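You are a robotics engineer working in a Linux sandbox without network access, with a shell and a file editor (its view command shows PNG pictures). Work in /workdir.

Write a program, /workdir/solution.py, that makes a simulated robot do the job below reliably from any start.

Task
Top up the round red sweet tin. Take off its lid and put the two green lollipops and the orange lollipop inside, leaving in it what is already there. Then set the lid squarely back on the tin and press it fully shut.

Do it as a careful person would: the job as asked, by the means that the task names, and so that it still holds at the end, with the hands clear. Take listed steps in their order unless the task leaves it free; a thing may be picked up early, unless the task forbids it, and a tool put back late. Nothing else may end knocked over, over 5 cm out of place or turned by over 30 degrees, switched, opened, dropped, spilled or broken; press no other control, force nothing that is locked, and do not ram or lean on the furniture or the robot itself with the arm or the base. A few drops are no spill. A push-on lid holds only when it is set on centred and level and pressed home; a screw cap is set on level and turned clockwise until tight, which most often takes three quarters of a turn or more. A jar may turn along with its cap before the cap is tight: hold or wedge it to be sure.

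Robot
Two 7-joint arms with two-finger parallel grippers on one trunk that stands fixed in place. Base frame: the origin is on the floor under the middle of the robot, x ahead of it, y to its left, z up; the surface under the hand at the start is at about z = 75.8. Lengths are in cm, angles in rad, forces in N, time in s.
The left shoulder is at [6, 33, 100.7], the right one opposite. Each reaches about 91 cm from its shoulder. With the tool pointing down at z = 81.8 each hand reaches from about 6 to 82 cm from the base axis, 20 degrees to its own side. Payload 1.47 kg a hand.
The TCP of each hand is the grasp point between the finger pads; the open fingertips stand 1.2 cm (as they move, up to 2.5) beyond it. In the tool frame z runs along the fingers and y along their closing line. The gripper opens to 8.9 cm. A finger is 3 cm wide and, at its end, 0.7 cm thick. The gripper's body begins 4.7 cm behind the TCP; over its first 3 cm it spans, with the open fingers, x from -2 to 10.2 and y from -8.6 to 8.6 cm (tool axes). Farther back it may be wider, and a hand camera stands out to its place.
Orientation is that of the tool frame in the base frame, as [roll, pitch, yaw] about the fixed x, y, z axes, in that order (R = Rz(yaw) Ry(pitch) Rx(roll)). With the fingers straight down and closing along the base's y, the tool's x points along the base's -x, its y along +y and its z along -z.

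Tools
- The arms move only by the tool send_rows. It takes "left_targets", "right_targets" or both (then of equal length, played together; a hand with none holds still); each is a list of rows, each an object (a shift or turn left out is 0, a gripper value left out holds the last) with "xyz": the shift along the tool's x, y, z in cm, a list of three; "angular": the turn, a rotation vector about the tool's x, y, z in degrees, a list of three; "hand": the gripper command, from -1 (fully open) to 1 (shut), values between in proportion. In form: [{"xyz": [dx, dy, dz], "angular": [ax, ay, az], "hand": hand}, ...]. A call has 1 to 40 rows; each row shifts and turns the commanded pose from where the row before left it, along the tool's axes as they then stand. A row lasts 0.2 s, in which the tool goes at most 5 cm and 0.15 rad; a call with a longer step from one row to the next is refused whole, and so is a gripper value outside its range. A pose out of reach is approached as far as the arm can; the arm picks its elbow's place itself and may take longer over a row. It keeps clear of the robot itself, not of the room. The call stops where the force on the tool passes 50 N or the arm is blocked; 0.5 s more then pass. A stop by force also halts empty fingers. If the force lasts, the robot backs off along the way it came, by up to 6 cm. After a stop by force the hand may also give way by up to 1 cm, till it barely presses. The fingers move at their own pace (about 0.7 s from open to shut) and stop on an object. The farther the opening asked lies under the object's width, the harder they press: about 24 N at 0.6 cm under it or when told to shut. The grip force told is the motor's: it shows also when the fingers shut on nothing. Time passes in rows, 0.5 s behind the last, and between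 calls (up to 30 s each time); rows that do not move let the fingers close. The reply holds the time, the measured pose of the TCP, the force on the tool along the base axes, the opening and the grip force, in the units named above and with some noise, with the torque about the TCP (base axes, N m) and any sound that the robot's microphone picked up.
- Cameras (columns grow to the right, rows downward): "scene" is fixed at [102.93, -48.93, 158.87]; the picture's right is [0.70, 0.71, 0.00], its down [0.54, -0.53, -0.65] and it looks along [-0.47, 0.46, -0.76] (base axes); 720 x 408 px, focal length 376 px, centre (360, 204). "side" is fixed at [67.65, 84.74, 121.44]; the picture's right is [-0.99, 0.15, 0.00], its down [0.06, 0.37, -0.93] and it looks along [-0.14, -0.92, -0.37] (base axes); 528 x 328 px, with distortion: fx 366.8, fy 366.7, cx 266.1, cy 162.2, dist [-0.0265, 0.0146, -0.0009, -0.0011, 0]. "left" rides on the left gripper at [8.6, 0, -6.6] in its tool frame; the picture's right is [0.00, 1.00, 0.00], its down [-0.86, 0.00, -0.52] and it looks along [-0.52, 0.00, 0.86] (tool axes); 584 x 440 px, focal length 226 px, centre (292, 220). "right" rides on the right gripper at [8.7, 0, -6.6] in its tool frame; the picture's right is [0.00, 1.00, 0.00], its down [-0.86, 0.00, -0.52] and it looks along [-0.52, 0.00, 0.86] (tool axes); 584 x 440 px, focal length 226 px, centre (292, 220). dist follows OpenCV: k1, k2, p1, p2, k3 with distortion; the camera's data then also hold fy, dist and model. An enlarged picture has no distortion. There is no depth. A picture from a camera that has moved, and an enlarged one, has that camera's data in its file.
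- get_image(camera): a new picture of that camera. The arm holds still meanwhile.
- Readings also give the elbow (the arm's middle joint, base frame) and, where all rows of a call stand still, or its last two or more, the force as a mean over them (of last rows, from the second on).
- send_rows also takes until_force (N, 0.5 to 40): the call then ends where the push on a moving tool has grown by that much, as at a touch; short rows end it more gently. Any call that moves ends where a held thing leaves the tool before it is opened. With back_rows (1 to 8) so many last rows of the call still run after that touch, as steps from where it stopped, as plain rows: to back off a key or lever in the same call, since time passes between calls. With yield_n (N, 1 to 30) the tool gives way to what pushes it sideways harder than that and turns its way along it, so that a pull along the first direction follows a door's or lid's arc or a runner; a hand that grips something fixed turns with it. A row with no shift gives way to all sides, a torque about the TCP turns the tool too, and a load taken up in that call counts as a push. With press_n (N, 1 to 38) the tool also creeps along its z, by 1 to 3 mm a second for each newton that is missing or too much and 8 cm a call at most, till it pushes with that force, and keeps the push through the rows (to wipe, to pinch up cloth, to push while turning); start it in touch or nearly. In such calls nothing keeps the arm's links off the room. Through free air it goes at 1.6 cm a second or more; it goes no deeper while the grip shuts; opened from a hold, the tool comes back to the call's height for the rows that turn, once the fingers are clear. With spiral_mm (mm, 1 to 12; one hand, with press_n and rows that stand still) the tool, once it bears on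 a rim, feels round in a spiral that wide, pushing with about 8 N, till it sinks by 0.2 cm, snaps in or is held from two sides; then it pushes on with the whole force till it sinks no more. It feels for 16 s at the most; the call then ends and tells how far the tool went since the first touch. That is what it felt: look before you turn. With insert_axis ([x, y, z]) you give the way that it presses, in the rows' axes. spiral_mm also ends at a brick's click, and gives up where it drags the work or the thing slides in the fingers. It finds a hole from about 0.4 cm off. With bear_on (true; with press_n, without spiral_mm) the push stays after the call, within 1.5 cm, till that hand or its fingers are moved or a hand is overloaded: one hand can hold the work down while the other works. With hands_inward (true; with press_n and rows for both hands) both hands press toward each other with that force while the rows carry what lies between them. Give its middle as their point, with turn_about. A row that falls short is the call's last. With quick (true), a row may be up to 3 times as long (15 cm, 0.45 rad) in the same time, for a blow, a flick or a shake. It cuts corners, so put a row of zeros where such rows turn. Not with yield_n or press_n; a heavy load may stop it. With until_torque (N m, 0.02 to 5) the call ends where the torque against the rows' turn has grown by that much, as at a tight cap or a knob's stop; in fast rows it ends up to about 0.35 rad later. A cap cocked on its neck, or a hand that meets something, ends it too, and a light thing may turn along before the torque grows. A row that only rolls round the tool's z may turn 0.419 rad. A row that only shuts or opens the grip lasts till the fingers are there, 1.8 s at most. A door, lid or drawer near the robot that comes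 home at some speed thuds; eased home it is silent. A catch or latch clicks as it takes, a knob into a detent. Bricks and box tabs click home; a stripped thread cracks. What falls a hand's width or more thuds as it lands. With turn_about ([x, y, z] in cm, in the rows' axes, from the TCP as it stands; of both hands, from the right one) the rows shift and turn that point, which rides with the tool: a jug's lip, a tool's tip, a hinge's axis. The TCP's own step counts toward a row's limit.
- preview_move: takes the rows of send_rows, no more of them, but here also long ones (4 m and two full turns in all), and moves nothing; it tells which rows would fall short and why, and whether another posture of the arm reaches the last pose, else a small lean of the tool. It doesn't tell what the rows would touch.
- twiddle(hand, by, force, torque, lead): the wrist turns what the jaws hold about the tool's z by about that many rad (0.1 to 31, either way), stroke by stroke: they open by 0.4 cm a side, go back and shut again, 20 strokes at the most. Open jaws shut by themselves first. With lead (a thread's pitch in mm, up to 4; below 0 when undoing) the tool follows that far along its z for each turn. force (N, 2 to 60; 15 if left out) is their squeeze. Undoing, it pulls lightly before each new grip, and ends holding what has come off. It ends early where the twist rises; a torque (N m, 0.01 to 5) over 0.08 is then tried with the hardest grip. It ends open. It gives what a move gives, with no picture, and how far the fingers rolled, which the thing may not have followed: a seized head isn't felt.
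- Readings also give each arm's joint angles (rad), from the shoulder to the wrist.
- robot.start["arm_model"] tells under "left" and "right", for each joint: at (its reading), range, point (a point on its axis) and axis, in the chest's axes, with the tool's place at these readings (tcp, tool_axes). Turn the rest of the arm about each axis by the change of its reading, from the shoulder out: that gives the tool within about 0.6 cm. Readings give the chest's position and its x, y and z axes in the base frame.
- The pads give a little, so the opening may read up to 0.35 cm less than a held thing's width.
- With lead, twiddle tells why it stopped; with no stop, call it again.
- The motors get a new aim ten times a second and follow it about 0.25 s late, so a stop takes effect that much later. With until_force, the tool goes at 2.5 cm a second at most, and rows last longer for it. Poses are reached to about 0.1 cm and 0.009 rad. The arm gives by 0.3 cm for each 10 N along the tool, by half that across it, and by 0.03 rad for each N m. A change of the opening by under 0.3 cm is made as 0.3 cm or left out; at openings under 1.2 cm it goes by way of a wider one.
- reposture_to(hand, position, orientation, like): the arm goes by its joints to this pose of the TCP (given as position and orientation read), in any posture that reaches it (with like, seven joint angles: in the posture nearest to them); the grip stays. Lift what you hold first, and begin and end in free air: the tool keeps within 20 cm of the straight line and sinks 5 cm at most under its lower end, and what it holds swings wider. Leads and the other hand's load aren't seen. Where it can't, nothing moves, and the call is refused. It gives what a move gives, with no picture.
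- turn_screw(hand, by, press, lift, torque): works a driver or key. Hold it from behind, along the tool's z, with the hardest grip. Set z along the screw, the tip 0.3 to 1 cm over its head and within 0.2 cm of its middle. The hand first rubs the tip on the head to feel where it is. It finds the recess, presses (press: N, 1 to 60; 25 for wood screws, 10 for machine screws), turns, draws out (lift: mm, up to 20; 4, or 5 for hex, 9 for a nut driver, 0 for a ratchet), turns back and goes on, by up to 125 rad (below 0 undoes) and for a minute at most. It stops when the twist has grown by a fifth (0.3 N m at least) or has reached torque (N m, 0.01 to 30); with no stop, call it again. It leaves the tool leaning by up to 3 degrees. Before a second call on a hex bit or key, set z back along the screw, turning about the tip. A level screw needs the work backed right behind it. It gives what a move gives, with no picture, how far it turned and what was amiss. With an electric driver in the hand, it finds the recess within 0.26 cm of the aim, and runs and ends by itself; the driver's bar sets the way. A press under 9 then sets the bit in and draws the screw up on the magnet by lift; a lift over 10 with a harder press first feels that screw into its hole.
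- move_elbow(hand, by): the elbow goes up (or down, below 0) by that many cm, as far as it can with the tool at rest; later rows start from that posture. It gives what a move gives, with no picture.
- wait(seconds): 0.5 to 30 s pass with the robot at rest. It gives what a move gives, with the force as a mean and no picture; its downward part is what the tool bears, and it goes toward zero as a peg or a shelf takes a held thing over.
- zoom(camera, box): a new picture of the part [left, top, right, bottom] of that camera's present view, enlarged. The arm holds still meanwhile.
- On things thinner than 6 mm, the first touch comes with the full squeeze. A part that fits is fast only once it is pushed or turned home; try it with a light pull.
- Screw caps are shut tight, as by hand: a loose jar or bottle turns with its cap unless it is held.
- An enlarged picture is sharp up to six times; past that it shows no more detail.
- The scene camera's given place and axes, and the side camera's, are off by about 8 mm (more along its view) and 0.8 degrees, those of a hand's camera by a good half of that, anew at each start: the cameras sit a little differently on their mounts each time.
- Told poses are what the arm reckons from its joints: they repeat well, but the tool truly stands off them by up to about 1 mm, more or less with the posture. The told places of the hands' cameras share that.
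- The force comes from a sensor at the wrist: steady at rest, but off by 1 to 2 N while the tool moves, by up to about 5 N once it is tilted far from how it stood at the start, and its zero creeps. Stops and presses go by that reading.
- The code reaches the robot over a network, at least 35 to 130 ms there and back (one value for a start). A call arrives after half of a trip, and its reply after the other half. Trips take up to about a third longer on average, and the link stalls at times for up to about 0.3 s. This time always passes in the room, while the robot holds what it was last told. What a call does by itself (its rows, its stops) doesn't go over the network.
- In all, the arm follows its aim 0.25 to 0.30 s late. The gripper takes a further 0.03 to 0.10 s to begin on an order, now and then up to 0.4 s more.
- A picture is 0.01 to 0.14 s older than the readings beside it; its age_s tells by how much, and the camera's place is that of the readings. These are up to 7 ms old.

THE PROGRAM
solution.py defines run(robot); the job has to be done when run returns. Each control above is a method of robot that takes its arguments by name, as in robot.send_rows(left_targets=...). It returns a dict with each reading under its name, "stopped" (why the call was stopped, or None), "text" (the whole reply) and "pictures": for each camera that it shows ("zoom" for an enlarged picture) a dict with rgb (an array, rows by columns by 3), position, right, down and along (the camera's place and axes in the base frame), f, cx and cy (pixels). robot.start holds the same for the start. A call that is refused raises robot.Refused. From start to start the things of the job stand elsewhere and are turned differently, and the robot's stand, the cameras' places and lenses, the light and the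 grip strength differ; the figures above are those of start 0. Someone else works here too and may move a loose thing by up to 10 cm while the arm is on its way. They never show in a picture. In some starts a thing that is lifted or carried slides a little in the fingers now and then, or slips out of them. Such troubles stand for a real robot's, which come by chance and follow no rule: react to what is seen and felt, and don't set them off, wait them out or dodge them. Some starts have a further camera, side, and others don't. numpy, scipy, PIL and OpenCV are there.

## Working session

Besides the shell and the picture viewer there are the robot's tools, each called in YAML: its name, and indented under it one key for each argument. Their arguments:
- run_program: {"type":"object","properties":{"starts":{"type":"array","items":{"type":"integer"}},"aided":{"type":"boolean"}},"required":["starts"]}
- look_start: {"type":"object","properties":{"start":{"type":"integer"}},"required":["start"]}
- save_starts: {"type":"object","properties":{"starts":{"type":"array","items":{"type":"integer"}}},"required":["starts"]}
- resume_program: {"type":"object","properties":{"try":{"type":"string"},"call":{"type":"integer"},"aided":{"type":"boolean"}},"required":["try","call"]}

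Start 0 reads:
time: 0.0
left_position: [36.38, 14.61, 114.7]
left_orientation: [3.141, 0.0, -3.142]
left_contact_force: [0.0, 0.0, 0.0]
left_wrist_torque: [0.0, 0.0, 0.0]
left_grip_width: 8.89
left_grasp_force: 0.0
left_joint angles: [1.094, -0.421, -0.401, 1.894, -0.161, 1.639, -2.428]
left_elbow: [4.4, 40.7, 129.39]
right_position: [37.49, -11.32, 112.09]
right_orientation: [3.142, -0.001, 3.141]
right_contact_force: [0.0, 0.0, 0.0]
right_wrist_torque: [0.0, 0.0, 0.0]
right_grip_width: 8.89
right_grasp_force: 0.0
right_joint angles: [0.97, -0.325, -0.295, 1.911, -0.093, 1.543, -2.449]
right_elbow: [4.71, -37.61, 130.1]
chest position: [-0.01, -0.01, 100.73]
chest axes: [[1.0, -0.0002, 0.0], [0.0002, 1.0, 0.0], [0.0, 0.0, 1.0]]
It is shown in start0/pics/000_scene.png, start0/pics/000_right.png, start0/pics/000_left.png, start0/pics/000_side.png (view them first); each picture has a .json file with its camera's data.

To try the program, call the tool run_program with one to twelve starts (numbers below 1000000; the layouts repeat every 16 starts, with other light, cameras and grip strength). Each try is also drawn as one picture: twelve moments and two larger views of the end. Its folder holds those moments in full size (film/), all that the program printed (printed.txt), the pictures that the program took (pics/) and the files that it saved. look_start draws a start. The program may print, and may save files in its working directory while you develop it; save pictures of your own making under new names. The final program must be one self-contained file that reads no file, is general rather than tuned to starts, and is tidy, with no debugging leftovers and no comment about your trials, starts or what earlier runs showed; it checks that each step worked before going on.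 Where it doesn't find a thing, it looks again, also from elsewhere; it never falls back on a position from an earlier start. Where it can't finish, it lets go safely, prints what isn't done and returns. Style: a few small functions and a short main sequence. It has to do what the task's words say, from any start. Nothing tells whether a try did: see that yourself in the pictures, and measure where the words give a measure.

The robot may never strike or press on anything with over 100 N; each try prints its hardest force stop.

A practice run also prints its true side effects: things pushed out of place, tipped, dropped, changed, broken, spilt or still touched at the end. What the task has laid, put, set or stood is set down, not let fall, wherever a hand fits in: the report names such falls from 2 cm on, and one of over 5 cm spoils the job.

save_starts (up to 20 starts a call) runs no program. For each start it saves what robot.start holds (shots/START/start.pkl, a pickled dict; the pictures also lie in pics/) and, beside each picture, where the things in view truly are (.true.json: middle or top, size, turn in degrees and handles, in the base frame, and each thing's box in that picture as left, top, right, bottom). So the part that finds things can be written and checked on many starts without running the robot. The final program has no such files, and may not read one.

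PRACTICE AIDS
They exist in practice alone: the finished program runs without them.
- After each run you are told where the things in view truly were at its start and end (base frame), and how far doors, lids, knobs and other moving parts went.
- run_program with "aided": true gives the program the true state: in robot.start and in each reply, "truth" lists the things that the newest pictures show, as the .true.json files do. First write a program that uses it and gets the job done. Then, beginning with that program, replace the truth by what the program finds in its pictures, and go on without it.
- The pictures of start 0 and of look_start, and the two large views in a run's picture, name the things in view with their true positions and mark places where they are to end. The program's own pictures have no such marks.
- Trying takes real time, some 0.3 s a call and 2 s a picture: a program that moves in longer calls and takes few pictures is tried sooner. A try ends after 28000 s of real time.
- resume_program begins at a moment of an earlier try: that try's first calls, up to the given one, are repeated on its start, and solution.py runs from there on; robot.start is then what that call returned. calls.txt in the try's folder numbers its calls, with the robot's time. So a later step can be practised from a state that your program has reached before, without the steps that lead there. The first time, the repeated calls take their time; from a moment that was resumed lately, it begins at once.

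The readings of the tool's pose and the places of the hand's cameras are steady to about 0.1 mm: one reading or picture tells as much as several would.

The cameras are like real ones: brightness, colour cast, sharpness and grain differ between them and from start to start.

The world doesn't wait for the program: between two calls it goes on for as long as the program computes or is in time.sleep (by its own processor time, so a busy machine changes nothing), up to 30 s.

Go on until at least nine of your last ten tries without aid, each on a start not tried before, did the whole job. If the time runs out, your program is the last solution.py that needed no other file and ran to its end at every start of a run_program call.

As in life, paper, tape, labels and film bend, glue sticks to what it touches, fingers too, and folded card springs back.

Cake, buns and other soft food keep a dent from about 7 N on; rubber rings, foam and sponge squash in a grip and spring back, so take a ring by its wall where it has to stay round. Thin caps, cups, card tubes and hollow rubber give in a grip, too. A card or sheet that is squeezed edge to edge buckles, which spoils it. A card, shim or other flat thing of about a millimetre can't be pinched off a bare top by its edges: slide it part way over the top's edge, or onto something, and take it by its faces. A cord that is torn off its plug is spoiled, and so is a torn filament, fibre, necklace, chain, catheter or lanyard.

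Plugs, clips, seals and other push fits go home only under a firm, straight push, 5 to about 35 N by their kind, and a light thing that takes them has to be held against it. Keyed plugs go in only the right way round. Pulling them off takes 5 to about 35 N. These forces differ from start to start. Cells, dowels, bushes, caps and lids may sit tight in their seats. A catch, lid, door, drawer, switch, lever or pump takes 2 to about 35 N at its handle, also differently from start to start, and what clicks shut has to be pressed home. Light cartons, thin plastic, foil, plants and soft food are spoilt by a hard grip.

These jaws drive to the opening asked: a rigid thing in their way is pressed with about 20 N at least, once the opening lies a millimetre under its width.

```bash
cd /workdir; ls -laR . | head -50; cat start0/pics/*.json; nproc; python3 -c "import cv2, scipy, numpy; print(cv2.__version__, scipy.__version__, numpy.__version__)"
```

```text
.:
total 16
drwxr-xr-x  4 agent agent 4096 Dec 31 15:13 .
drwxr-xr-x 22 root  root  4096 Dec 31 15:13 ..
drwxr-xr-x  2 agent agent 4096 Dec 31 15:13 pics
drwxr-xr-x  3 agent agent 4096 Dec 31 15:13 start0

./pics:
total 8
drwxr-xr-x 2 agent agent 4096 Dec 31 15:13 .
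drwxr-xr-x 4 agent agent 4096 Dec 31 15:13 ..

./start0:
total 12
drwxr-xr-x 3 agent agent 4096 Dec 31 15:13 .
drwxr-xr-x 4 agent agent 4096 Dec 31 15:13 ..
drwxr-xr-x 2 agent agent 4096 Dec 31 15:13 pics

./start0/pics:
total 1672
drwxr-xr-x 2 agent agent   4096 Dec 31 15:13 .
drwxr-xr-x 3 agent agent   4096 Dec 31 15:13 ..
-rw-r--r-- 1 agent agent    194 Jan  1  1970 000_left.json
-rw-r--r-- 1 agent agent 426616 Jan  1  1970 000_left.png
-rw-r--r-- 1 agent agent    193 Jan  1  1970 000_right.json
-rw-r--r-- 1 agent agent 436110 Jan  1  1970 000_right.png
-rw-r--r-- 1 agent agent    197 Jan  1  1970 000_scene.json
-rw-r--r-- 1 agent agent 523955 Jan  1  1970 000_scene.png
-rw-r--r-- 1 agent agent    275 Jan  1  1970 000_side.json
-rw-r--r-- 1 agent agent 291035 Jan  1  1970 000_side.png
{"position": [27.68, 14.66, 121.18], "right": [-0.0006, 1.0, -0.0006], "down": [0.8553, 0.0009, 0.518], "along": [0.5181, -0.0002, -0.8553], "f": 225.6, "cx": 292.0, "cy": 220.0, "age_s": 0.032}{"position": [28.84, -11.35, 118.8], "right": [0.0001, 1.0, -0.001], "down": [0.8563, 0.0003, 0.5164], "along": [0.5164, -0.0009, -0.8563], "f": 225.6, "cx": 292.0, "cy": 220.0, "age_s": 0.031}{"position": [102.93, -48.93, 158.87], "right": [0.6997, 0.7145, 0.0], "down": [0.5421, -0.5309, -0.6513], "along": [-0.4654, 0.4557, -0.7588], "f": 375.8, "cx": 360.0, "cy": 204.0, "age_s": 0.037}{"position": [67.65, 84.74, 121.44], "right": [-0.9882, 0.1534, 0.0], "down": [0.0572, 0.3683, -0.9279], "along": [-0.1424, -0.917, -0.3727], "f": 366.8, "cx": 266.1, "cy": 162.2, "fy": 366.7, "dist": [-0.0265, 0.0146, -0.0009, -0.0011, 0], "model": "radial", "age_s": 0.016}2
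4.12.0 1.16.1 2.3.5
```

View /workdir/start0/pics/000_scene.png

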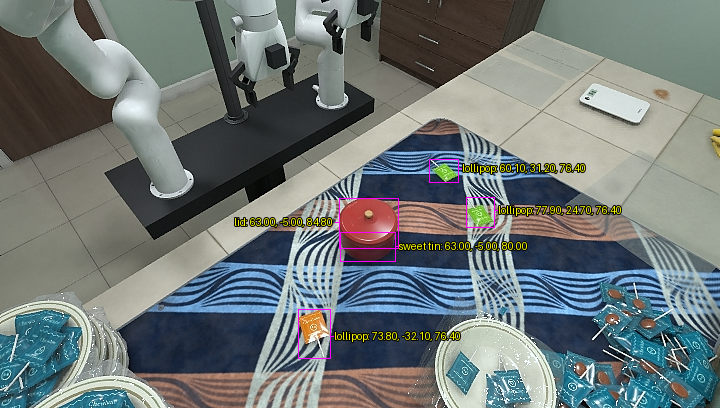

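View /workdir/start0/pics/000_right.png

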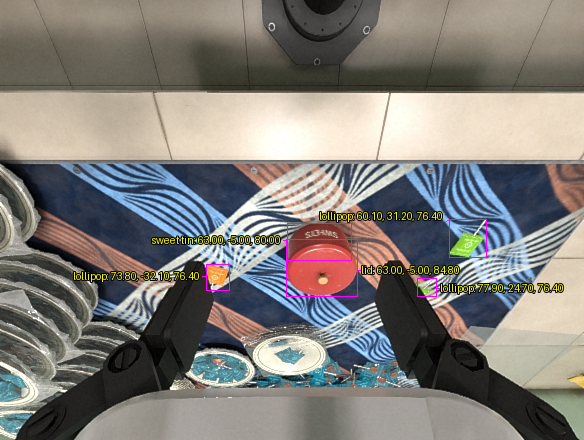

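View /workdir/start0/pics/000_left.png

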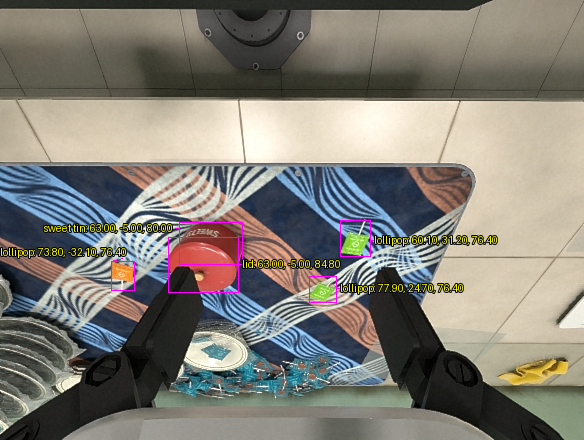

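View /workdir/start0/pics/000_side.png

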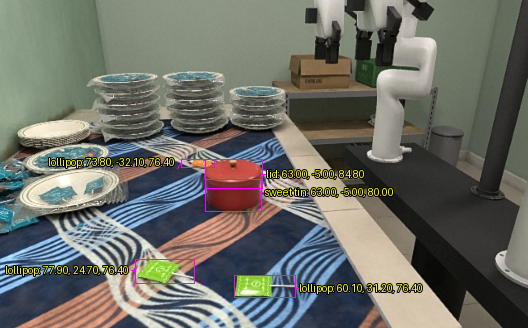

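save_starts:
  starts: [0,1,2,3,4,5,6,7,8,9,10,11,12,13,14,15]

```text
shots/0: start.pkl, pics/000_scene.true.json, pics/000_right.true.json, pics/000_left.true.json, pics/000_side.true.json
shots/1: start.pkl, pics/000_scene.true.json, pics/000_right.true.json, pics/000_left.true.json, pics/000_side.true.json
shots/2: start.pkl, pics/000_scene.true.json, pics/000_right.true.json, pics/000_left.true.json, pics/000_side.true.json
shots/3: start.pkl, pics/000_scene.true.json, pics/000_right.true.json, pics/000_left.true.json, pics/000_side.true.json
shots/4: start.pkl, pics/000_scene.true.json, pics/000_right.true.json, pics/000_left.true.json, pics/000_side.true.json
shots/5: start.pkl, pics/000_scene.true.json, pics/000_right.true.json, pics/000_left.true.json, pics/000_side.true.json
shots/6: start.pkl, pics/000_scene.true.json, pics/000_right.true.json, pics/000_left.true.json, pics/000_side.true.json
shots/7: start.pkl, pics/000_scene.true.json, pics/000_right.true.json, pics/000_left.true.json, pics/000_side.true.json
shots/8: start.pkl, pics/000_scene.true.json, pics/000_right.true.json, pics/000_left.true.json, pics/000_side.true.json
shots/9: start.pkl, pics/000_scene.true.json, pics/000_right.true.json, pics/000_left.true.json, pics/000_side.true.json
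shots/10: start.pkl, pics/000_scene.true.json, pics/000_right.true.json, pics/000_left.true.json, pics/000_side.true.json
shots/11: start.pkl, pics/000_scene.true.json, pics/000_right.true.json, pics/000_left.true.json, pics/000_side.true.json
shots/12: start.pkl, pics/000_scene.true.json, pics/000_right.true.json, pics/000_left.true.json, pics/000_side.true.json
shots/13: start.pkl, pics/000_scene.true.json, pics/000_right.true.json, pics/000_left.true.json, pics/000_side.true.json
shots/14: start.pkl, pics/000_scene.true.json, pics/000_right.true.json, pics/000_left.true.json, pics/000_side.true.json
shots/15: start.pkl, pics/000_scene.true.json, pics/000_right.true.json, pics/000_left.true.json, pics/000_side.true.json
```

```bash
cd /workdir; ls shots/0 shots/0/pics; cat shots/0/pics/000_scene.true.json; echo; python3 -c "
import pickle
d=pickle.load(open('shots/0/start.pkl','rb'))
for k,v in d.items():
    if k=='pictures':
        for c,p in v.items(): print(c,{a:(b if a!='rgb' else b.shape) for a,b in p.items()})
    else: print(k,':',v)
"
```

```text
shots/0:
pics
start.pkl

shots/0/pics:
000_left.json
000_left.png
000_left.true.json
000_right.json
000_right.png
000_right.true.json
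000_scene.json
000_scene.png
000_scene.true.json
000_side.json
000_side.png
000_side.true.json
{"time_s": 0.0, "things": [{"name": "sweet tin", "centre": [63.0, -5.0, 80.0], "size": [14.6, 14.6, 8.0], "yaw": -90.0, "tilt": 0, "foot_top_z": [76.0, 84.0], "box": [340, 232, 395, 261]}, {"name": "lollipop", "centre": [60.1, 31.2, 76.4], "size": [10.7, 5.6, 0.8], "yaw": 169.0, "tilt": 0, "foot_top_z": [76.0, 76.8], "box": [429, 159, 458, 182]}, {"name": "lollipop", "centre": [77.9, 24.7, 76.4], "size": [10.7, 5.6, 0.8], "yaw": 154.0, "tilt": 0, "foot_top_z": [76.0, 76.8], "box": [466, 197, 494, 227]}, {"name": "lollipop", "centre": [73.8, -32.1, 76.4], "size": [10.7, 5.6, 0.8], "yaw": -22.0, "tilt": 0, "foot_top_z": [76.0, 76.8], "box": [298, 309, 330, 358]}, {"name": "lid", "centre": [63.0, -5.0, 84.8], "size": [15.2, 15.2, 4.4], "yaw": -90.0, "tilt": 0, "foot_top_z": [82.6, 87.0], "handles": [[63.0, -5.0, 86.5]], "box": [339, 198, 398, 248]}]}
stopped : None
text : time: 0.0
left_position: [36.38, 14.61, 114.7]
left_orientation: [3.141, 0.0, -3.142]
left_contact_force: [0.0, 0.0, 0.0]
left_wrist_torque: [0.0, 0.0, 0.0]
left_grip_width: 8.89
left_grasp_force: 0.0
left_joint angles: [1.094, -0.421, -0.401, 1.894, -0.161, 1.639, -2.428]
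left_elbow: [4.4, 40.7, 129.39]
right_position: [37.49, -11.32, 112.09]
right_orientation: [3.142, -0.001, 3.141]
right_contact_force: [0.0, 0.0, 0.0]
right_wrist_torque: [0.0, 0.0, 0.0]
right_grip_width: 8.89
right_grasp_force: 0.0
right_joint angles: [0.97, -0.325, -0.295, 1.911, -0.093, 1.543, -2.449]
right_elbow: [4.71, -37.61, 130.1]
chest position: [-0.01, -0.01, 100.73]
chest axes: [[1.0, -0.0002, 0.0], [0.0002, 1.0, 0.0], [0.0, 0.0, 1.0]]
time : 0.0
left_position : [36.38, 14.61, 114.7]
left_orientation : [3.141, 0.0, -3.142]
left_contact_force : [0.0, 0.0, 0.0]
left_wrist_torque : [0.0, 0.0, 0.0]
left_grip_width : 8.89
left_grasp_force : 0.0
left_joint angles : [1.094, -0.421, -0.401, 1.894, -0.161, 1.639, -2.428]
left_elbow : [4.4, 40.7, 129.39]
right_position : [37.49, -11.32, 112.09]
right_orientation : [3.142, -0.001, 3.141]
right_contact_force : [0.0, 0.0, 0.0]
right_wrist_torque : [0.0, 0.0, 0.0]
right_grip_width : 8.89
right_grasp_force : 0.0
right_joint angles : [0.97, -0.325, -0.295, 1.911, -0.093, 1.543, -2.449]
right_elbow : [4.71, -37.61, 130.1]
chest position : [-0.01, -0.01, 100.73]
chest axes : [[1.0, -0.0002, 0.0], [0.0002, 1.0, 0.0], [0.0, 0.0, 1.0]]
scene {'position': array([102.93, -48.93, 158.87]), 'right': array([0.6997, 0.7145, 0.    ]), 'down': array([ 0.5421, -0.5309, -0.6513]), 'along': array([-0.4654,  0.4557, -0.7588]), 'f': 375.8, 'cx': 360.0, 'cy': 204.0, 'age_s': 0.037, 'rgb': (408, 720, 3)}
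right {'position': array([ 28.84, -11.35, 118.8 ]), 'right': array([ 1.e-04,  1.e+00, -1.e-03]), 'down': array([8.563e-01, 3.000e-04, 5.164e-01]), 'along': array([ 0.5164, -0.0009, -0.8563]), 'f': 225.6, 'cx': 292.0, 'cy': 220.0, 'age_s': 0.031, 'rgb': (440, 584, 3)}
left {'position': array([ 27.68,  14.66, 121.18]), 'right': array([-6.e-04,  1.e+00, -6.e-04]), 'down': array([0.8553, 0.0009, 0.518 ]), 'along': array([ 5.181e-01, -2.000e-04, -8.553e-01]), 'f': 225.6, 'cx': 292.0, 'cy': 220.0, 'age_s': 0.032, 'rgb': (440, 584, 3)}
side {'position': array([ 67.65,  84.74, 121.44]), 'right': array([-0.9882,  0.1534,  0.    ]), 'down': array([ 0.0572,  0.3683, -0.9279]), 'along': array([-0.1424, -0.917 , -0.3727]), 'f': 366.8, 'cx': 266.1, 'cy': 162.2, 'fy': 366.7, 'dist': array([-0.0265,  0.0146, -0.0009, -0.0011,  0.    ]), 'model': 'radial', 'age_s': 0.016, 'rgb': (328, 528, 3)}
arm_model : {'left': {'at': [1.09362, -0.42115, -0.40125, 1.89316, -0.16127, 1.63834, -2.42775], 'range': [[-3.05433, 3.05433], [-2.02458, 2.05949], [-3.05433, 3.05433], [-0.05236, 3.15905], [-3.05433, 3.05433], [-1.65806, 3.10669], [-3.05433, 3.05433]], 'point': [[6.0, 33.0, 0.0], [6.0, 33.0, 0.0], [0.5, 43.64, 26.74], [4.35, 40.67, 28.72], [30.61, 19.59, 38.67], [30.61, 19.59, 38.67], [36.36, 14.62, 28.98]], 'axis': [[0.0, 0.0, -1.0], [0.8883, 0.4592, 0.0], [0.1877, -0.3632, -0.9126], [0.6541, 0.7394, -0.1597], [-0.7545, 0.6528, -0.068], [0.6542, 0.7563, 0.0006], [-0.0007, -0.0001, 1.0]], 'slides': [False, False, False, False, False, False, False], 'tcp': [36.37, 14.62, 14.0], 'tool_axes': [[-1.0, -0.0007, -0.0007], [-0.0007, 1.0, 0.0001], [0.0007, 0.0001, -1.0]]}, 'right': {'at': [0.9704, -0.32411, -0.29496, 1.91148, -0.09215, 1.542, -2.4487], 'range': [[-3.05433, 3.05433], [-2.02458, 2.05949],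 [-3.05433, 3.05433], [-0.05236, 3.15905], [-3.05433, 3.05433], [-1.65806, 3.10669], [-3.05433, 3.05433]], 'point': [[6.0, -33.0, 0.0], [6.0, -33.0, 0.0], [0.73, -40.7, 27.78], [4.68, -37.63, 29.37], [31.66, -16.17, 36.08], [31.66, -16.17, 36.08], [37.49, -11.32, 26.37]], 'axis': [[0.0, 0.0, 1.0], [-0.8251, 0.5649, 0.0], [-0.1799, -0.2627, 0.948], [-0.6338, 0.7679, 0.0925], [0.7691, 0.6384, -0.0296], [-0.6387, 0.7695, 0.0005], [-0.0009, -0.0001, -1.0]], 'slides': [False, False, False, False, False, False, False], 'tcp': [37.48, -11.32, 11.39], 'tool_axes': [[-1.0, 0.0, 0.0009], [0.0, 1.0, -0.0001], [-0.0009, -0.0001, -1.0]]}}
```

```bash
cd /workdir; python3 -c "
import pickle,json,glob
import numpy as np, cv2
for s in range(16):
    d=pickle.load(open(f'shots/{s}/start.pkl','rb'))
    print(s,list(d['pictures']),d['left_position'],d['right_position'],d['chest position'] if 'chest position' in d else '', d['pictures']['scene']['position'],d['pictures']['scene']['f'],d['pictures']['left']['f'])
    t=json.load(open(f'shots/{s}/pics/000_scene.true.json'))
    for o in (t if isinstance(t,list) else t.get('things',t)): print('    ',o)
"
```

```text
0 ['scene', 'right', 'left', 'side'] [36.38, 14.61, 114.7] [37.49, -11.32, 112.09] [-0.01, -0.01, 100.73] [102.93 -48.93 158.87] 375.8 225.6
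     {'name': 'sweet tin', 'centre': [63.0, -5.0, 80.0], 'size': [14.6, 14.6, 8.0], 'yaw': -90.0, 'tilt': 0, 'foot_top_z': [76.0, 84.0], 'box': [340, 232, 395, 261]}
     {'name': 'lollipop', 'centre': [60.1, 31.2, 76.4], 'size': [10.7, 5.6, 0.8], 'yaw': 169.0, 'tilt': 0, 'foot_top_z': [76.0, 76.8], 'box': [429, 159, 458, 182]}
     {'name': 'lollipop', 'centre': [77.9, 24.7, 76.4], 'size': [10.7, 5.6, 0.8], 'yaw': 154.0, 'tilt': 0, 'foot_top_z': [76.0, 76.8], 'box': [466, 197, 494, 227]}
     {'name': 'lollipop', 'centre': [73.8, -32.1, 76.4], 'size': [10.7, 5.6, 0.8], 'yaw': -22.0, 'tilt': 0, 'foot_top_z': [76.0, 76.8], 'box': [298, 309, 330, 358]}
     {'name': 'lid', 'centre': [63.0, -5.0, 84.8], 'size': [15.2, 15.2, 4.4], 'yaw': -90.0, 'tilt': 0, 'foot_top_z': [82.6, 87.0], 'handles': [[63.0, -5.0, 86.5]], 'box': [339, 198, 398, 248]}
1 ['scene', 'right', 'left', 'side'] [33.37, 20.43, 113.83] [37.58, -10.89, 110.06] [0.01, -0.02, 100.71] [ 97.17  35.2  169.07] 390.4 225.6
     {'name': 'sweet tin', 'centre': [63.0, 0.0, 80.0], 'size': [14.6, 14.6, 8.0], 'yaw': -90.0, 'tilt': 0, 'foot_top_z': [76.0, 84.0], 'box': [288, 237, 344, 268]}
     {'name': 'lollipop', 'centre': [58.6, 31.8, 76.4], 'size': [10.7, 5.6, 0.8], 'yaw': -87.0, 'tilt': 0, 'foot_top_z': [76.0, 76.8], 'box': [411, 282, 455, 314]}
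     {'name': 'lollipop', 'centre': [73.3, 36.7, 76.4], 'size': [10.7, 5.6, 0.8], 'yaw': 9.0, 'tilt': 0, 'foot_top_z': [76.0, 76.8], 'box': [406, 330, 438, 381]}
     {'name': 'lollipop', 'centre': [53.5, -37.4, 76.4], 'size': [10.7, 5.6, 0.8], 'yaw': -31.0, 'tilt': 0, 'foot_top_z': [76.0, 76.8], 'box': [220, 148, 257, 167]}
     {'name': 'lid', 'centre': [63.0, 0.0, 84.8], 'size': [15.2, 15.2, 4.4], 'yaw': -90.0, 'tilt': 0, 'foot_top_z': [82.6, 87.0], 'handles': [[63.0, 0.0, 86.5]], 'box': [284, 203, 344, 258]}
2 ['scene', 'right', 'left', 'side'] [43.22, 16.49, 105.27] [41.16, -21.08, 105.57] [0.0, 0.01, 100.7] [112.26  -2.42 169.64] 475.1 225.6
     {'name': 'sweet tin', 'centre': [53.0, -10.0, 80.0], 'size': [14.6, 14.6, 8.0], 'yaw': -90.0, 'tilt': 0, 'foot_top_z': [76.0, 84.0], 'box': [320, 228, 385, 261]}
     {'name': 'lollipop', 'centre': [43.4, 27.4, 76.4], 'size': [10.7, 5.6, 0.8], 'yaw': -122.0, 'tilt': 0, 'foot_top_z': [76.0, 76.8], 'box': [492, 199, 538, 229]}
     {'name': 'lollipop', 'centre': [77.6, 9.2, 76.4], 'size': [10.7, 5.6, 0.8], 'yaw': -118.0, 'tilt': 0, 'foot_top_z': [76.0, 76.8], 'box': [413, 330, 468, 372]}
     {'name': 'lollipop', 'centre': [53.6, -45.1, 76.4], 'size': [10.7, 5.6, 0.8], 'yaw': -106.0, 'tilt': 0, 'foot_top_z': [76.0, 76.8], 'box': [183, 215, 229, 242]}
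     {'name': 'lid', 'centre': [53.0, -10.0, 84.8], 'size': [15.2, 15.2, 4.4], 'yaw': -90.0, 'tilt': 0, 'foot_top_z': [82.6, 87.0], 'handles': [[53.0, -10.0, 86.5]], 'box': [317, 187, 386, 248]}
3 ['scene', 'right', 'left', 'side'] [38.03, 26.4, 110.66] [37.62, -10.92, 112.18] [-0.0, -0.0, 100.7] [ 54.21 -57.78 149.84] 424.8 225.6
     {'name': 'sweet tin', 'centre': [68.0, 5.0, 80.0], 'size': [14.6, 14.6, 8.0], 'yaw': -90.0, 'tilt': 0, 'foot_top_z': [76.0, 84.0], 'box': [388, 225, 453, 266]}
     {'name': 'lollipop', 'centre': [50.8, 42.4, 76.4], 'size': [10.7, 5.6, 0.8], 'yaw': -64.0, 'tilt': 0, 'foot_top_z': [76.0, 76.8], 'box': [335, 131, 361, 153]}
     {'name': 'lollipop', 'centre': [77.0, 26.4, 76.4], 'size': [10.7, 5.6, 0.8], 'yaw': -90.0, 'tilt': 0, 'foot_top_z': [76.0, 76.8], 'box': [434, 167, 457, 194]}
     {'name': 'lollipop', 'centre': [61.9, -19.6, 76.4], 'size': [10.7, 5.6, 0.8], 'yaw': 147.0, 'tilt': 0, 'foot_top_z': [76.0, 76.8], 'box': [375, 323, 430, 364]}
     {'name': 'lid', 'centre': [68.0, 5.0, 84.8], 'size': [15.2, 15.2, 4.4], 'yaw': -90.0, 'tilt': 0, 'foot_top_z': [82.6, 87.0], 'handles': [[68.0, 5.0, 86.5]], 'box': [389, 194, 458, 248]}
4 ['scene', 'right', 'left', 'side'] [32.27, 22.17, 113.01] [37.07, -12.67, 113.02] [0.01, -0.0, 100.7] [ 96.49  37.23 163.93] 412.5 225.6
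     {'name': 'sweet tin', 'centre': [63.0, 5.0, 80.0], 'size': [14.6, 14.6, 8.0], 'yaw': -90.0, 'tilt': 0, 'foot_top_z': [76.0, 84.0], 'box': [285, 256, 348, 289]}
     {'name': 'lollipop', 'centre': [51.0, 31.6, 76.4], 'size': [10.7, 5.6, 0.8], 'yaw': -74.0, 'tilt': 0, 'foot_top_z': [76.0, 76.8], 'box': [418, 266, 466, 295]}
     {'name': 'lollipop', 'centre': [75.0, 27.5, 76.4], 'size': [10.7, 5.6, 0.8], 'yaw': 140.0, 'tilt': 0, 'foot_top_z': [76.0, 76.8], 'box': [341, 343, 395, 379]}
     {'name': 'lollipop', 'centre': [57.7, -34.4, 76.4], 'size': [10.7, 5.6, 0.8], 'yaw': 61.0, 'tilt': 0, 'foot_top_z': [76.0, 76.8], 'box': [196, 157, 223, 188]}
     {'name': 'lid', 'centre': [63.0, 5.0, 84.8], 'size': [15.2, 15.2, 4.4], 'yaw': -90.0, 'tilt': 0, 'foot_top_z': [82.6, 87.0], 'handles': [[63.0, 5.0, 86.5]], 'box': [280, 215, 348, 277]}
5 ['scene', 'right', 'left', 'side'] [37.23, 12.04, 110.07] [37.19, -12.23, 108.17] [-0.0, -0.01, 100.71] [111.29 -26.48 152.55] 469.3 225.6
     {'name': 'sweet tin', 'centre': [58.0, 0.0, 80.0], 'size': [14.6, 14.6, 8.0], 'yaw': -90.0, 'tilt': 0, 'foot_top_z': [76.0, 84.0], 'box': [367, 240, 440, 281]}
     {'name': 'lollipop', 'centre': [45.8, 6.6, 76.4], 'size': [10.7, 5.6, 0.8], 'yaw': -85.0, 'tilt': 0, 'foot_top_z': [76.0, 76.8], 'box': [398, 188, 435, 205]}
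     {'name': 'lollipop', 'centre': [68.8, 21.6, 76.4], 'size': [10.7, 5.6, 0.8], 'yaw': -93.0, 'tilt': 0, 'foot_top_z': [76.0, 76.8], 'box': [499, 245, 554, 274]}
     {'name': 'lollipop', 'centre': [63.5, -32.7, 76.4], 'size': [10.7, 5.6, 0.8], 'yaw': -20.0, 'tilt': 0, 'foot_top_z': [76.0, 76.8], 'box': [232, 296, 268, 350]}
     {'name': 'lid', 'centre': [58.0, 0.0, 84.8], 'size': [15.2, 15.2, 4.4], 'yaw': -90.0, 'tilt': 0, 'foot_top_z': [82.6, 87.0], 'handles': [[58.0, 0.0, 86.5]], 'box': [365, 198, 443, 262]}
6 ['scene', 'right', 'left', 'side'] [37.37, 27.29, 113.49] [38.36, -7.9, 106.96] [0.0, -0.01, 100.7] [ 72.72  65.28 161.97] 417.1 225.6
     {'name': 'sweet tin', 'centre': [53.0, 10.0, 80.0], 'size': [14.6, 14.6, 8.0], 'yaw': -90.0, 'tilt': 0, 'foot_top_z': [76.0, 84.0], 'box': [298, 213, 358, 245]}
     {'name': 'lollipop', 'centre': [35.4, 21.3, 76.4], 'size': [10.7, 5.6, 0.8], 'yaw': 97.0, 'tilt': 0, 'foot_top_z': [76.0, 76.8], 'box': [391, 207, 428, 243]}
     {'name': 'lollipop', 'centre': [80.7, 32.8, 76.4], 'size': [10.7, 5.6, 0.8], 'yaw': -45.0, 'tilt': 0, 'foot_top_z': [76.0, 76.8], 'box': [225, 340, 279, 378]}
     {'name': 'lollipop', 'centre': [54.5, -24.2, 76.4], 'size': [10.7, 5.6, 0.8], 'yaw': 6.0, 'tilt': 0, 'foot_top_z': [76.0, 76.8], 'box': [258, 121, 296, 141]}
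     {'name': 'lid', 'centre': [53.0, 10.0, 84.8], 'size': [15.2, 15.2, 4.4], 'yaw': -90.0, 'tilt': 0, 'foot_top_z': [82.6, 87.0], 'handles': [[53.0, 10.0, 86.5]], 'box': [294, 176, 359, 231]}
7 ['scene', 'right', 'left', 'side'] [39.25, 24.47, 107.58] [38.11, -8.97, 115.25] [0.01, 0.01, 100.7] [103.27   7.95 161.71] 465.0 225.6
     {'name': 'sweet tin', 'centre': [58.0, 5.0, 80.0], 'size': [14.6, 14.6, 8.0], 'yaw': -90.0, 'tilt': 0, 'foot_top_z': [76.0, 84.0], 'box': [338, 259, 409, 293]}
     {'name': 'lollipop', 'centre': [41.5, 15.4, 76.4], 'size': [10.7, 5.6, 0.8], 'yaw': -176.0, 'tilt': 0, 'foot_top_z': [76.0, 76.8], 'box': [413, 181, 439, 220]}
     {'name': 'lollipop', 'centre': [71.3, 28.1, 76.4], 'size': [10.7, 5.6, 0.8], 'yaw': 156.0, 'tilt': 0, 'foot_top_z': [76.0, 76.8], 'box': [464, 310, 505, 367]}
     {'name': 'lollipop', 'centre': [47.1, -23.4, 76.4], 'size': [10.7, 5.6, 0.8], 'yaw': -48.0, 'tilt': 0, 'foot_top_z': [76.0, 76.8], 'box': [231, 187, 279, 217]}
     {'name': 'lid', 'centre': [58.0, 5.0, 84.8], 'size': [15.2, 15.2, 4.4], 'yaw': -90.0, 'tilt': 0, 'foot_top_z': [82.6, 87.0], 'handles': [[58.0, 5.0, 86.5]], 'box': [335, 209, 413, 280]}
8 ['scene', 'right', 'left', 'side'] [36.97, 12.86, 112.18] [35.69, -16.03, 111.75] [-0.02, -0.02, 100.7] [ 67.68 -64.   159.06] 418.3 225.6
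     {'name': 'sweet tin', 'centre': [63.0, -5.0, 80.0], 'size': [14.6, 14.6, 8.0], 'yaw': -90.0, 'tilt': 0, 'foot_top_z': [76.0, 84.0], 'box': [382, 228, 444, 265]}
     {'name': 'lollipop', 'centre': [57.9, 29.2, 76.4], 'size': [10.7, 5.6, 0.8], 'yaw': -21.0, 'tilt': 0, 'foot_top_z': [76.0, 76.8], 'box': [398, 131, 434, 151]}
     {'name': 'lollipop', 'centre': [81.3, 29.0, 76.4], 'size': [10.7, 5.6, 0.8], 'yaw': 20.0, 'tilt': 0, 'foot_top_z': [76.0, 76.8], 'box': [479, 152, 518, 166]}
     {'name': 'lollipop', 'centre': [57.8, -32.4, 76.4], 'size': [10.7, 5.6, 0.8], 'yaw': 66.0, 'tilt': 0, 'foot_top_z': [76.0, 76.8], 'box': [333, 320, 377, 369]}
     {'name': 'lid', 'centre': [63.0, -5.0, 84.8], 'size': [15.2, 15.2, 4.4], 'yaw': -90.0, 'tilt': 0, 'foot_top_z': [82.6, 87.0], 'handles': [[63.0, -5.0, 86.5]], 'box': [382, 195, 448, 251]}
9 ['scene', 'right', 'left', 'side'] [42.03, 19.27, 105.17] [38.49, -7.52, 115.25] [-0.0, 0.0, 100.71] [  9.56 -68.03 143.  ] 472.6 225.6
     {'name': 'sweet tin', 'centre': [58.0, 5.0, 80.0], 'size': [14.6, 14.6, 8.0], 'yaw': -90.0, 'tilt': 0, 'foot_top_z': [76.0, 84.0], 'box': [324, 203, 388, 240]}
     {'name': 'lollipop', 'centre': [49.6, 28.0, 76.4], 'size': [10.7, 5.6, 0.8], 'yaw': -178.0, 'tilt': 0, 'foot_top_z': [76.0, 76.8], 'box': [260, 175, 302, 193]}
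     {'name': 'lollipop', 'centre': [65.7, 35.0, 76.4], 'size': [10.7, 5.6, 0.8], 'yaw': 2.0, 'tilt': 0, 'foot_top_z': [76.0, 76.8], 'box': [299, 151, 335, 167]}
     {'name': 'lollipop', 'centre': [49.6, -34.5, 76.4], 'size': [10.7, 5.6, 0.8], 'yaw': 73.0, 'tilt': 0, 'foot_top_z': [76.0, 76.8], 'box': [427, 328, 474, 384]}
     {'name': 'lid', 'centre': [58.0, 5.0, 84.8], 'size': [15.2, 15.2, 4.4], 'yaw': -90.0, 'tilt': 0, 'foot_top_z': [82.6, 87.0], 'handles': [[58.0, 5.0, 86.5]], 'box': [322, 174, 389, 217]}
10 ['scene', 'right', 'left', 'side'] [34.24, 18.99, 116.01] [37.84, -10.08, 115.55] [-0.0, 0.0, 100.7] [ 45.3   75.52 143.32] 527.4 225.6
     {'name': 'sweet tin', 'centre': [63.0, -5.0, 80.0], 'size': [14.6, 14.6, 8.0], 'yaw': -90.0, 'tilt': 0, 'foot_top_z': [76.0, 84.0], 'box': [280, 228, 355, 272]}
     {'name': 'lollipop', 'centre': [63.9, 11.8, 76.4], 'size': [10.7, 5.6, 0.8], 'yaw': 30.0, 'tilt': 0, 'foot_top_z': [76.0, 76.8], 'box': [266, 288, 330, 320]}
     {'name': 'lollipop', 'centre': [79.4, 23.7, 76.4], 'size': [10.7, 5.6, 0.8], 'yaw': -166.0, 'tilt': 0, 'foot_top_z': [76.0, 76.8], 'box': [146, 338, 218, 369]}
     {'name': 'lollipop', 'centre': [49.1, -4.7, 76.4], 'size': [10.7, 5.6, 0.8], 'yaw': -62.0, 'tilt': 0, 'foot_top_z': [76.0, 76.8], 'box': [373, 237, 412, 274]}
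     {'name': 'lid', 'centre': [63.0, -5.0, 84.8], 'size': [15.2, 15.2, 4.4], 'yaw': -90.0, 'tilt': 0, 'foot_top_z': [82.6, 87.0], 'handles': [[63.0, -5.0, 86.5]], 'box': [278, 193, 356, 246]}
11 ['scene', 'right', 'left', 'side'] [36.94, 12.97, 113.12] [35.56, -16.35, 114.01] [0.01, 0.01, 100.7] [117.98   2.7  157.67] 528.6 225.6
     {'name': 'sweet tin', 'centre': [63.0, 0.0, 80.0], 'size': [14.6, 14.6, 8.0], 'yaw': -90.0, 'tilt': 0, 'foot_top_z': [76.0, 84.0], 'box': [330, 290, 413, 335]}
     {'name': 'lollipop', 'centre': [48.2, 2.5, 76.4], 'size': [10.7, 5.6, 0.8], 'yaw': 52.0, 'tilt': 0, 'foot_top_z': [76.0, 76.8], 'box': [361, 217, 410, 253]}
     {'name': 'lollipop', 'centre': [66.6, 34.4, 76.4], 'size': [10.7, 5.6, 0.8], 'yaw': 149.0, 'tilt': 0, 'foot_top_z': [76.0, 76.8], 'box': [541, 310, 586, 364]}
     {'name': 'lollipop', 'centre': [59.4, -38.1, 76.4], 'size': [10.7, 5.6, 0.8], 'yaw': 33.0, 'tilt': 0, 'foot_top_z': [76.0, 76.8], 'box': [153, 244, 190, 289]}
     {'name': 'lid', 'centre': [63.0, 0.0, 84.8], 'size': [15.2, 15.2, 4.4], 'yaw': -90.0, 'tilt': 0, 'foot_top_z': [82.6, 87.0], 'handles': [[63.0, 0.0, 86.5]], 'box': [328, 240, 416, 316]}
12 ['scene', 'right', 'left', 'side'] [40.16, 23.2, 107.76] [36.97, -12.91, 108.37] [-0.02, 0.0, 100.69] [104.12  55.95 144.6 ] 414.1 225.6
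     {'name': 'sweet tin', 'centre': [58.0, 0.0, 80.0], 'size': [14.6, 14.6, 8.0], 'yaw': -90.0, 'tilt': 0, 'foot_top_z': [76.0, 84.0], 'box': [289, 217, 353, 255]}
     {'name': 'lollipop', 'centre': [58.3, 15.0, 76.4], 'size': [10.7, 5.6, 0.8], 'yaw': -35.0, 'tilt': 0, 'foot_top_z': [76.0, 76.8], 'box': [343, 253, 394, 276]}
     {'name': 'lollipop', 'centre': [70.8, 37.4, 76.4], 'size': [10.7, 5.6, 0.8], 'yaw': 167.0, 'tilt': 0, 'foot_top_z': [76.0, 76.8], 'box': [380, 356, 438, 404]}
     {'name': 'lollipop', 'centre': [45.0, -34.8, 76.4], 'size': [10.7, 5.6, 0.8], 'yaw': -27.0, 'tilt': 0, 'foot_top_z': [76.0, 76.8], 'box': [257, 146, 295, 159]}
     {'name': 'lid', 'centre': [58.0, 0.0, 84.8], 'size': [15.2, 15.2, 4.4], 'yaw': -90.0, 'tilt': 0, 'foot_top_z': [82.6, 87.0], 'handles': [[58.0, 0.0, 86.5]], 'box': [287, 186, 354, 235]}
13 ['scene', 'right', 'left', 'side'] [36.23, 14.84, 114.79] [40.86, -21.78, 109.11] [0.0, -0.0, 100.71] [ 66.41  52.62 166.49] 377.0 225.6
     {'name': 'sweet tin', 'centre': [63.0, -5.0, 80.0], 'size': [14.6, 14.6, 8.0], 'yaw': -90.0, 'tilt': 0, 'foot_top_z': [76.0, 84.0], 'box': [297, 206, 349, 237]}
     {'name': 'lollipop', 'centre': [75.5, 29.3, 76.4], 'size': [10.7, 5.6, 0.8], 'yaw': 42.0, 'tilt': 0, 'foot_top_z': [76.0, 76.8], 'box': [283, 322, 322, 368]}
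     {'name': 'lollipop', 'centre': [80.5, 15.4, 76.4], 'size': [10.7, 5.6, 0.8], 'yaw': 108.0, 'tilt': 0, 'foot_top_z': [76.0, 76.8], 'box': [251, 274, 282, 314]}
     {'name': 'lollipop', 'centre': [48.4, -38.6, 76.4], 'size': [10.7, 5.6, 0.8], 'yaw': 45.0, 'tilt': 0, 'foot_top_z': [76.0, 76.8], 'box': [338, 112, 362, 134]}
     {'name': 'lid', 'centre': [63.0, -5.0, 84.8], 'size': [15.2, 15.2, 4.4], 'yaw': -90.0, 'tilt': 0, 'foot_top_z': [82.6, 87.0], 'handles': [[63.0, -5.0, 86.5]], 'box': [293, 177, 349, 226]}
14 ['scene', 'right', 'left', 'side'] [36.06, 15.46, 112.07] [35.51, -16.38, 110.8] [-0.02, -0.01, 100.72] [ 81.04  44.79 166.52] 504.7 225.6
     {'name': 'sweet tin', 'centre': [58.0, -5.0, 80.0], 'size': [14.6, 14.6, 8.0], 'yaw': -90.0, 'tilt': 0, 'foot_top_z': [76.0, 84.0], 'box': [294, 243, 366, 282]}
     {'name': 'lollipop', 'centre': [43.4, 12.9, 76.4], 'size': [10.7, 5.6, 0.8], 'yaw': 118.0, 'tilt': 0, 'foot_top_z': [76.0, 76.8], 'box': [408, 262, 463, 299]}
     {'name': 'lollipop', 'centre': [50.2, 27.6, 76.4], 'size': [10.7, 5.6, 0.8], 'yaw': 175.0, 'tilt': 0, 'foot_top_z': [76.0, 76.8], 'box': [423, 349, 481, 393]}
     {'name': 'lollipop', 'centre': [65.4, -42.7, 76.4], 'size': [10.7, 5.6, 0.8], 'yaw': -115.0, 'tilt': 0, 'foot_top_z': [76.0, 76.8], 'box': [215, 132, 240, 166]}
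     {'name': 'lid', 'centre': [58.0, -5.0, 84.8], 'size': [15.2, 15.2, 4.4], 'yaw': -90.0, 'tilt': 0, 'foot_top_z': [82.6, 87.0], 'handles': [[58.0, -5.0, 86.5]], 'box': [290, 199, 367, 267]}
15 ['scene', 'right', 'left', 'side'] [40.16, 23.07, 110.7] [37.67, -10.69, 106.69] [-0.0, 0.0, 100.7] [ 68.58 -36.49 168.09] 525.7 225.6
     {'name': 'sweet tin', 'centre': [58.0, 5.0, 80.0], 'size': [14.6, 14.6, 8.0], 'yaw': -90.0, 'tilt': 0, 'foot_top_z': [76.0, 84.0], 'box': [403, 268, 481, 317]}
     {'name': 'lollipop', 'centre': [61.4, 42.3, 76.4], 'size': [10.7, 5.6, 0.8], 'yaw': -170.0, 'tilt': 0, 'foot_top_z': [76.0, 76.8], 'box': [519, 143, 571, 171]}
     {'name': 'lollipop', 'centre': [69.2, 26.8, 76.4], 'size': [10.7, 5.6, 0.8], 'yaw': -114.0, 'tilt': 0, 'foot_top_z': [76.0, 76.8], 'box': [526, 202, 577, 237]}
     {'name': 'lollipop', 'centre': [42.3, -17.2, 76.4], 'size': [10.7, 5.6, 0.8], 'yaw': 19.0, 'tilt': 0, 'foot_top_z': [76.0, 76.8], 'box': [268, 307, 331, 346]}
     {'name': 'lid', 'centre': [58.0, 5.0, 84.8], 'size': [15.2, 15.2, 4.4], 'yaw': -90.0, 'tilt': 0, 'foot_top_z': [82.6, 87.0], 'handles': [[58.0, 5.0, 86.5]], 'box': [404, 223, 492, 305]}
```

```bash
cd /workdir; mkdir -p dev; python3 -c "
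import pickle
import numpy as np, cv2
for cam in ['scene','left','right','side']:
  for part in range(2):
    ims=[]
    for s in range(part*8,part*8+8):
        d=pickle.load(open(f'shots/{s}/start.pkl','rb'))
        im=d['pictures'][cam]['rgb'].copy()
        cv2.putText(im,str(s),(5,25),0,0.8,(255,255,0),2)
        ims.append(im)
    n=2 if cam=='scene' else 3
    while len(ims)%n: ims.append(ims[0]*0)
    M=np.vstack([np.hstack(ims[i:i+n]) for i in range(0,len(ims),n)])
    cv2.imwrite(f'dev/m_{cam}{part}.png',M[...,::-1])
"
```

```text
(no output)
```

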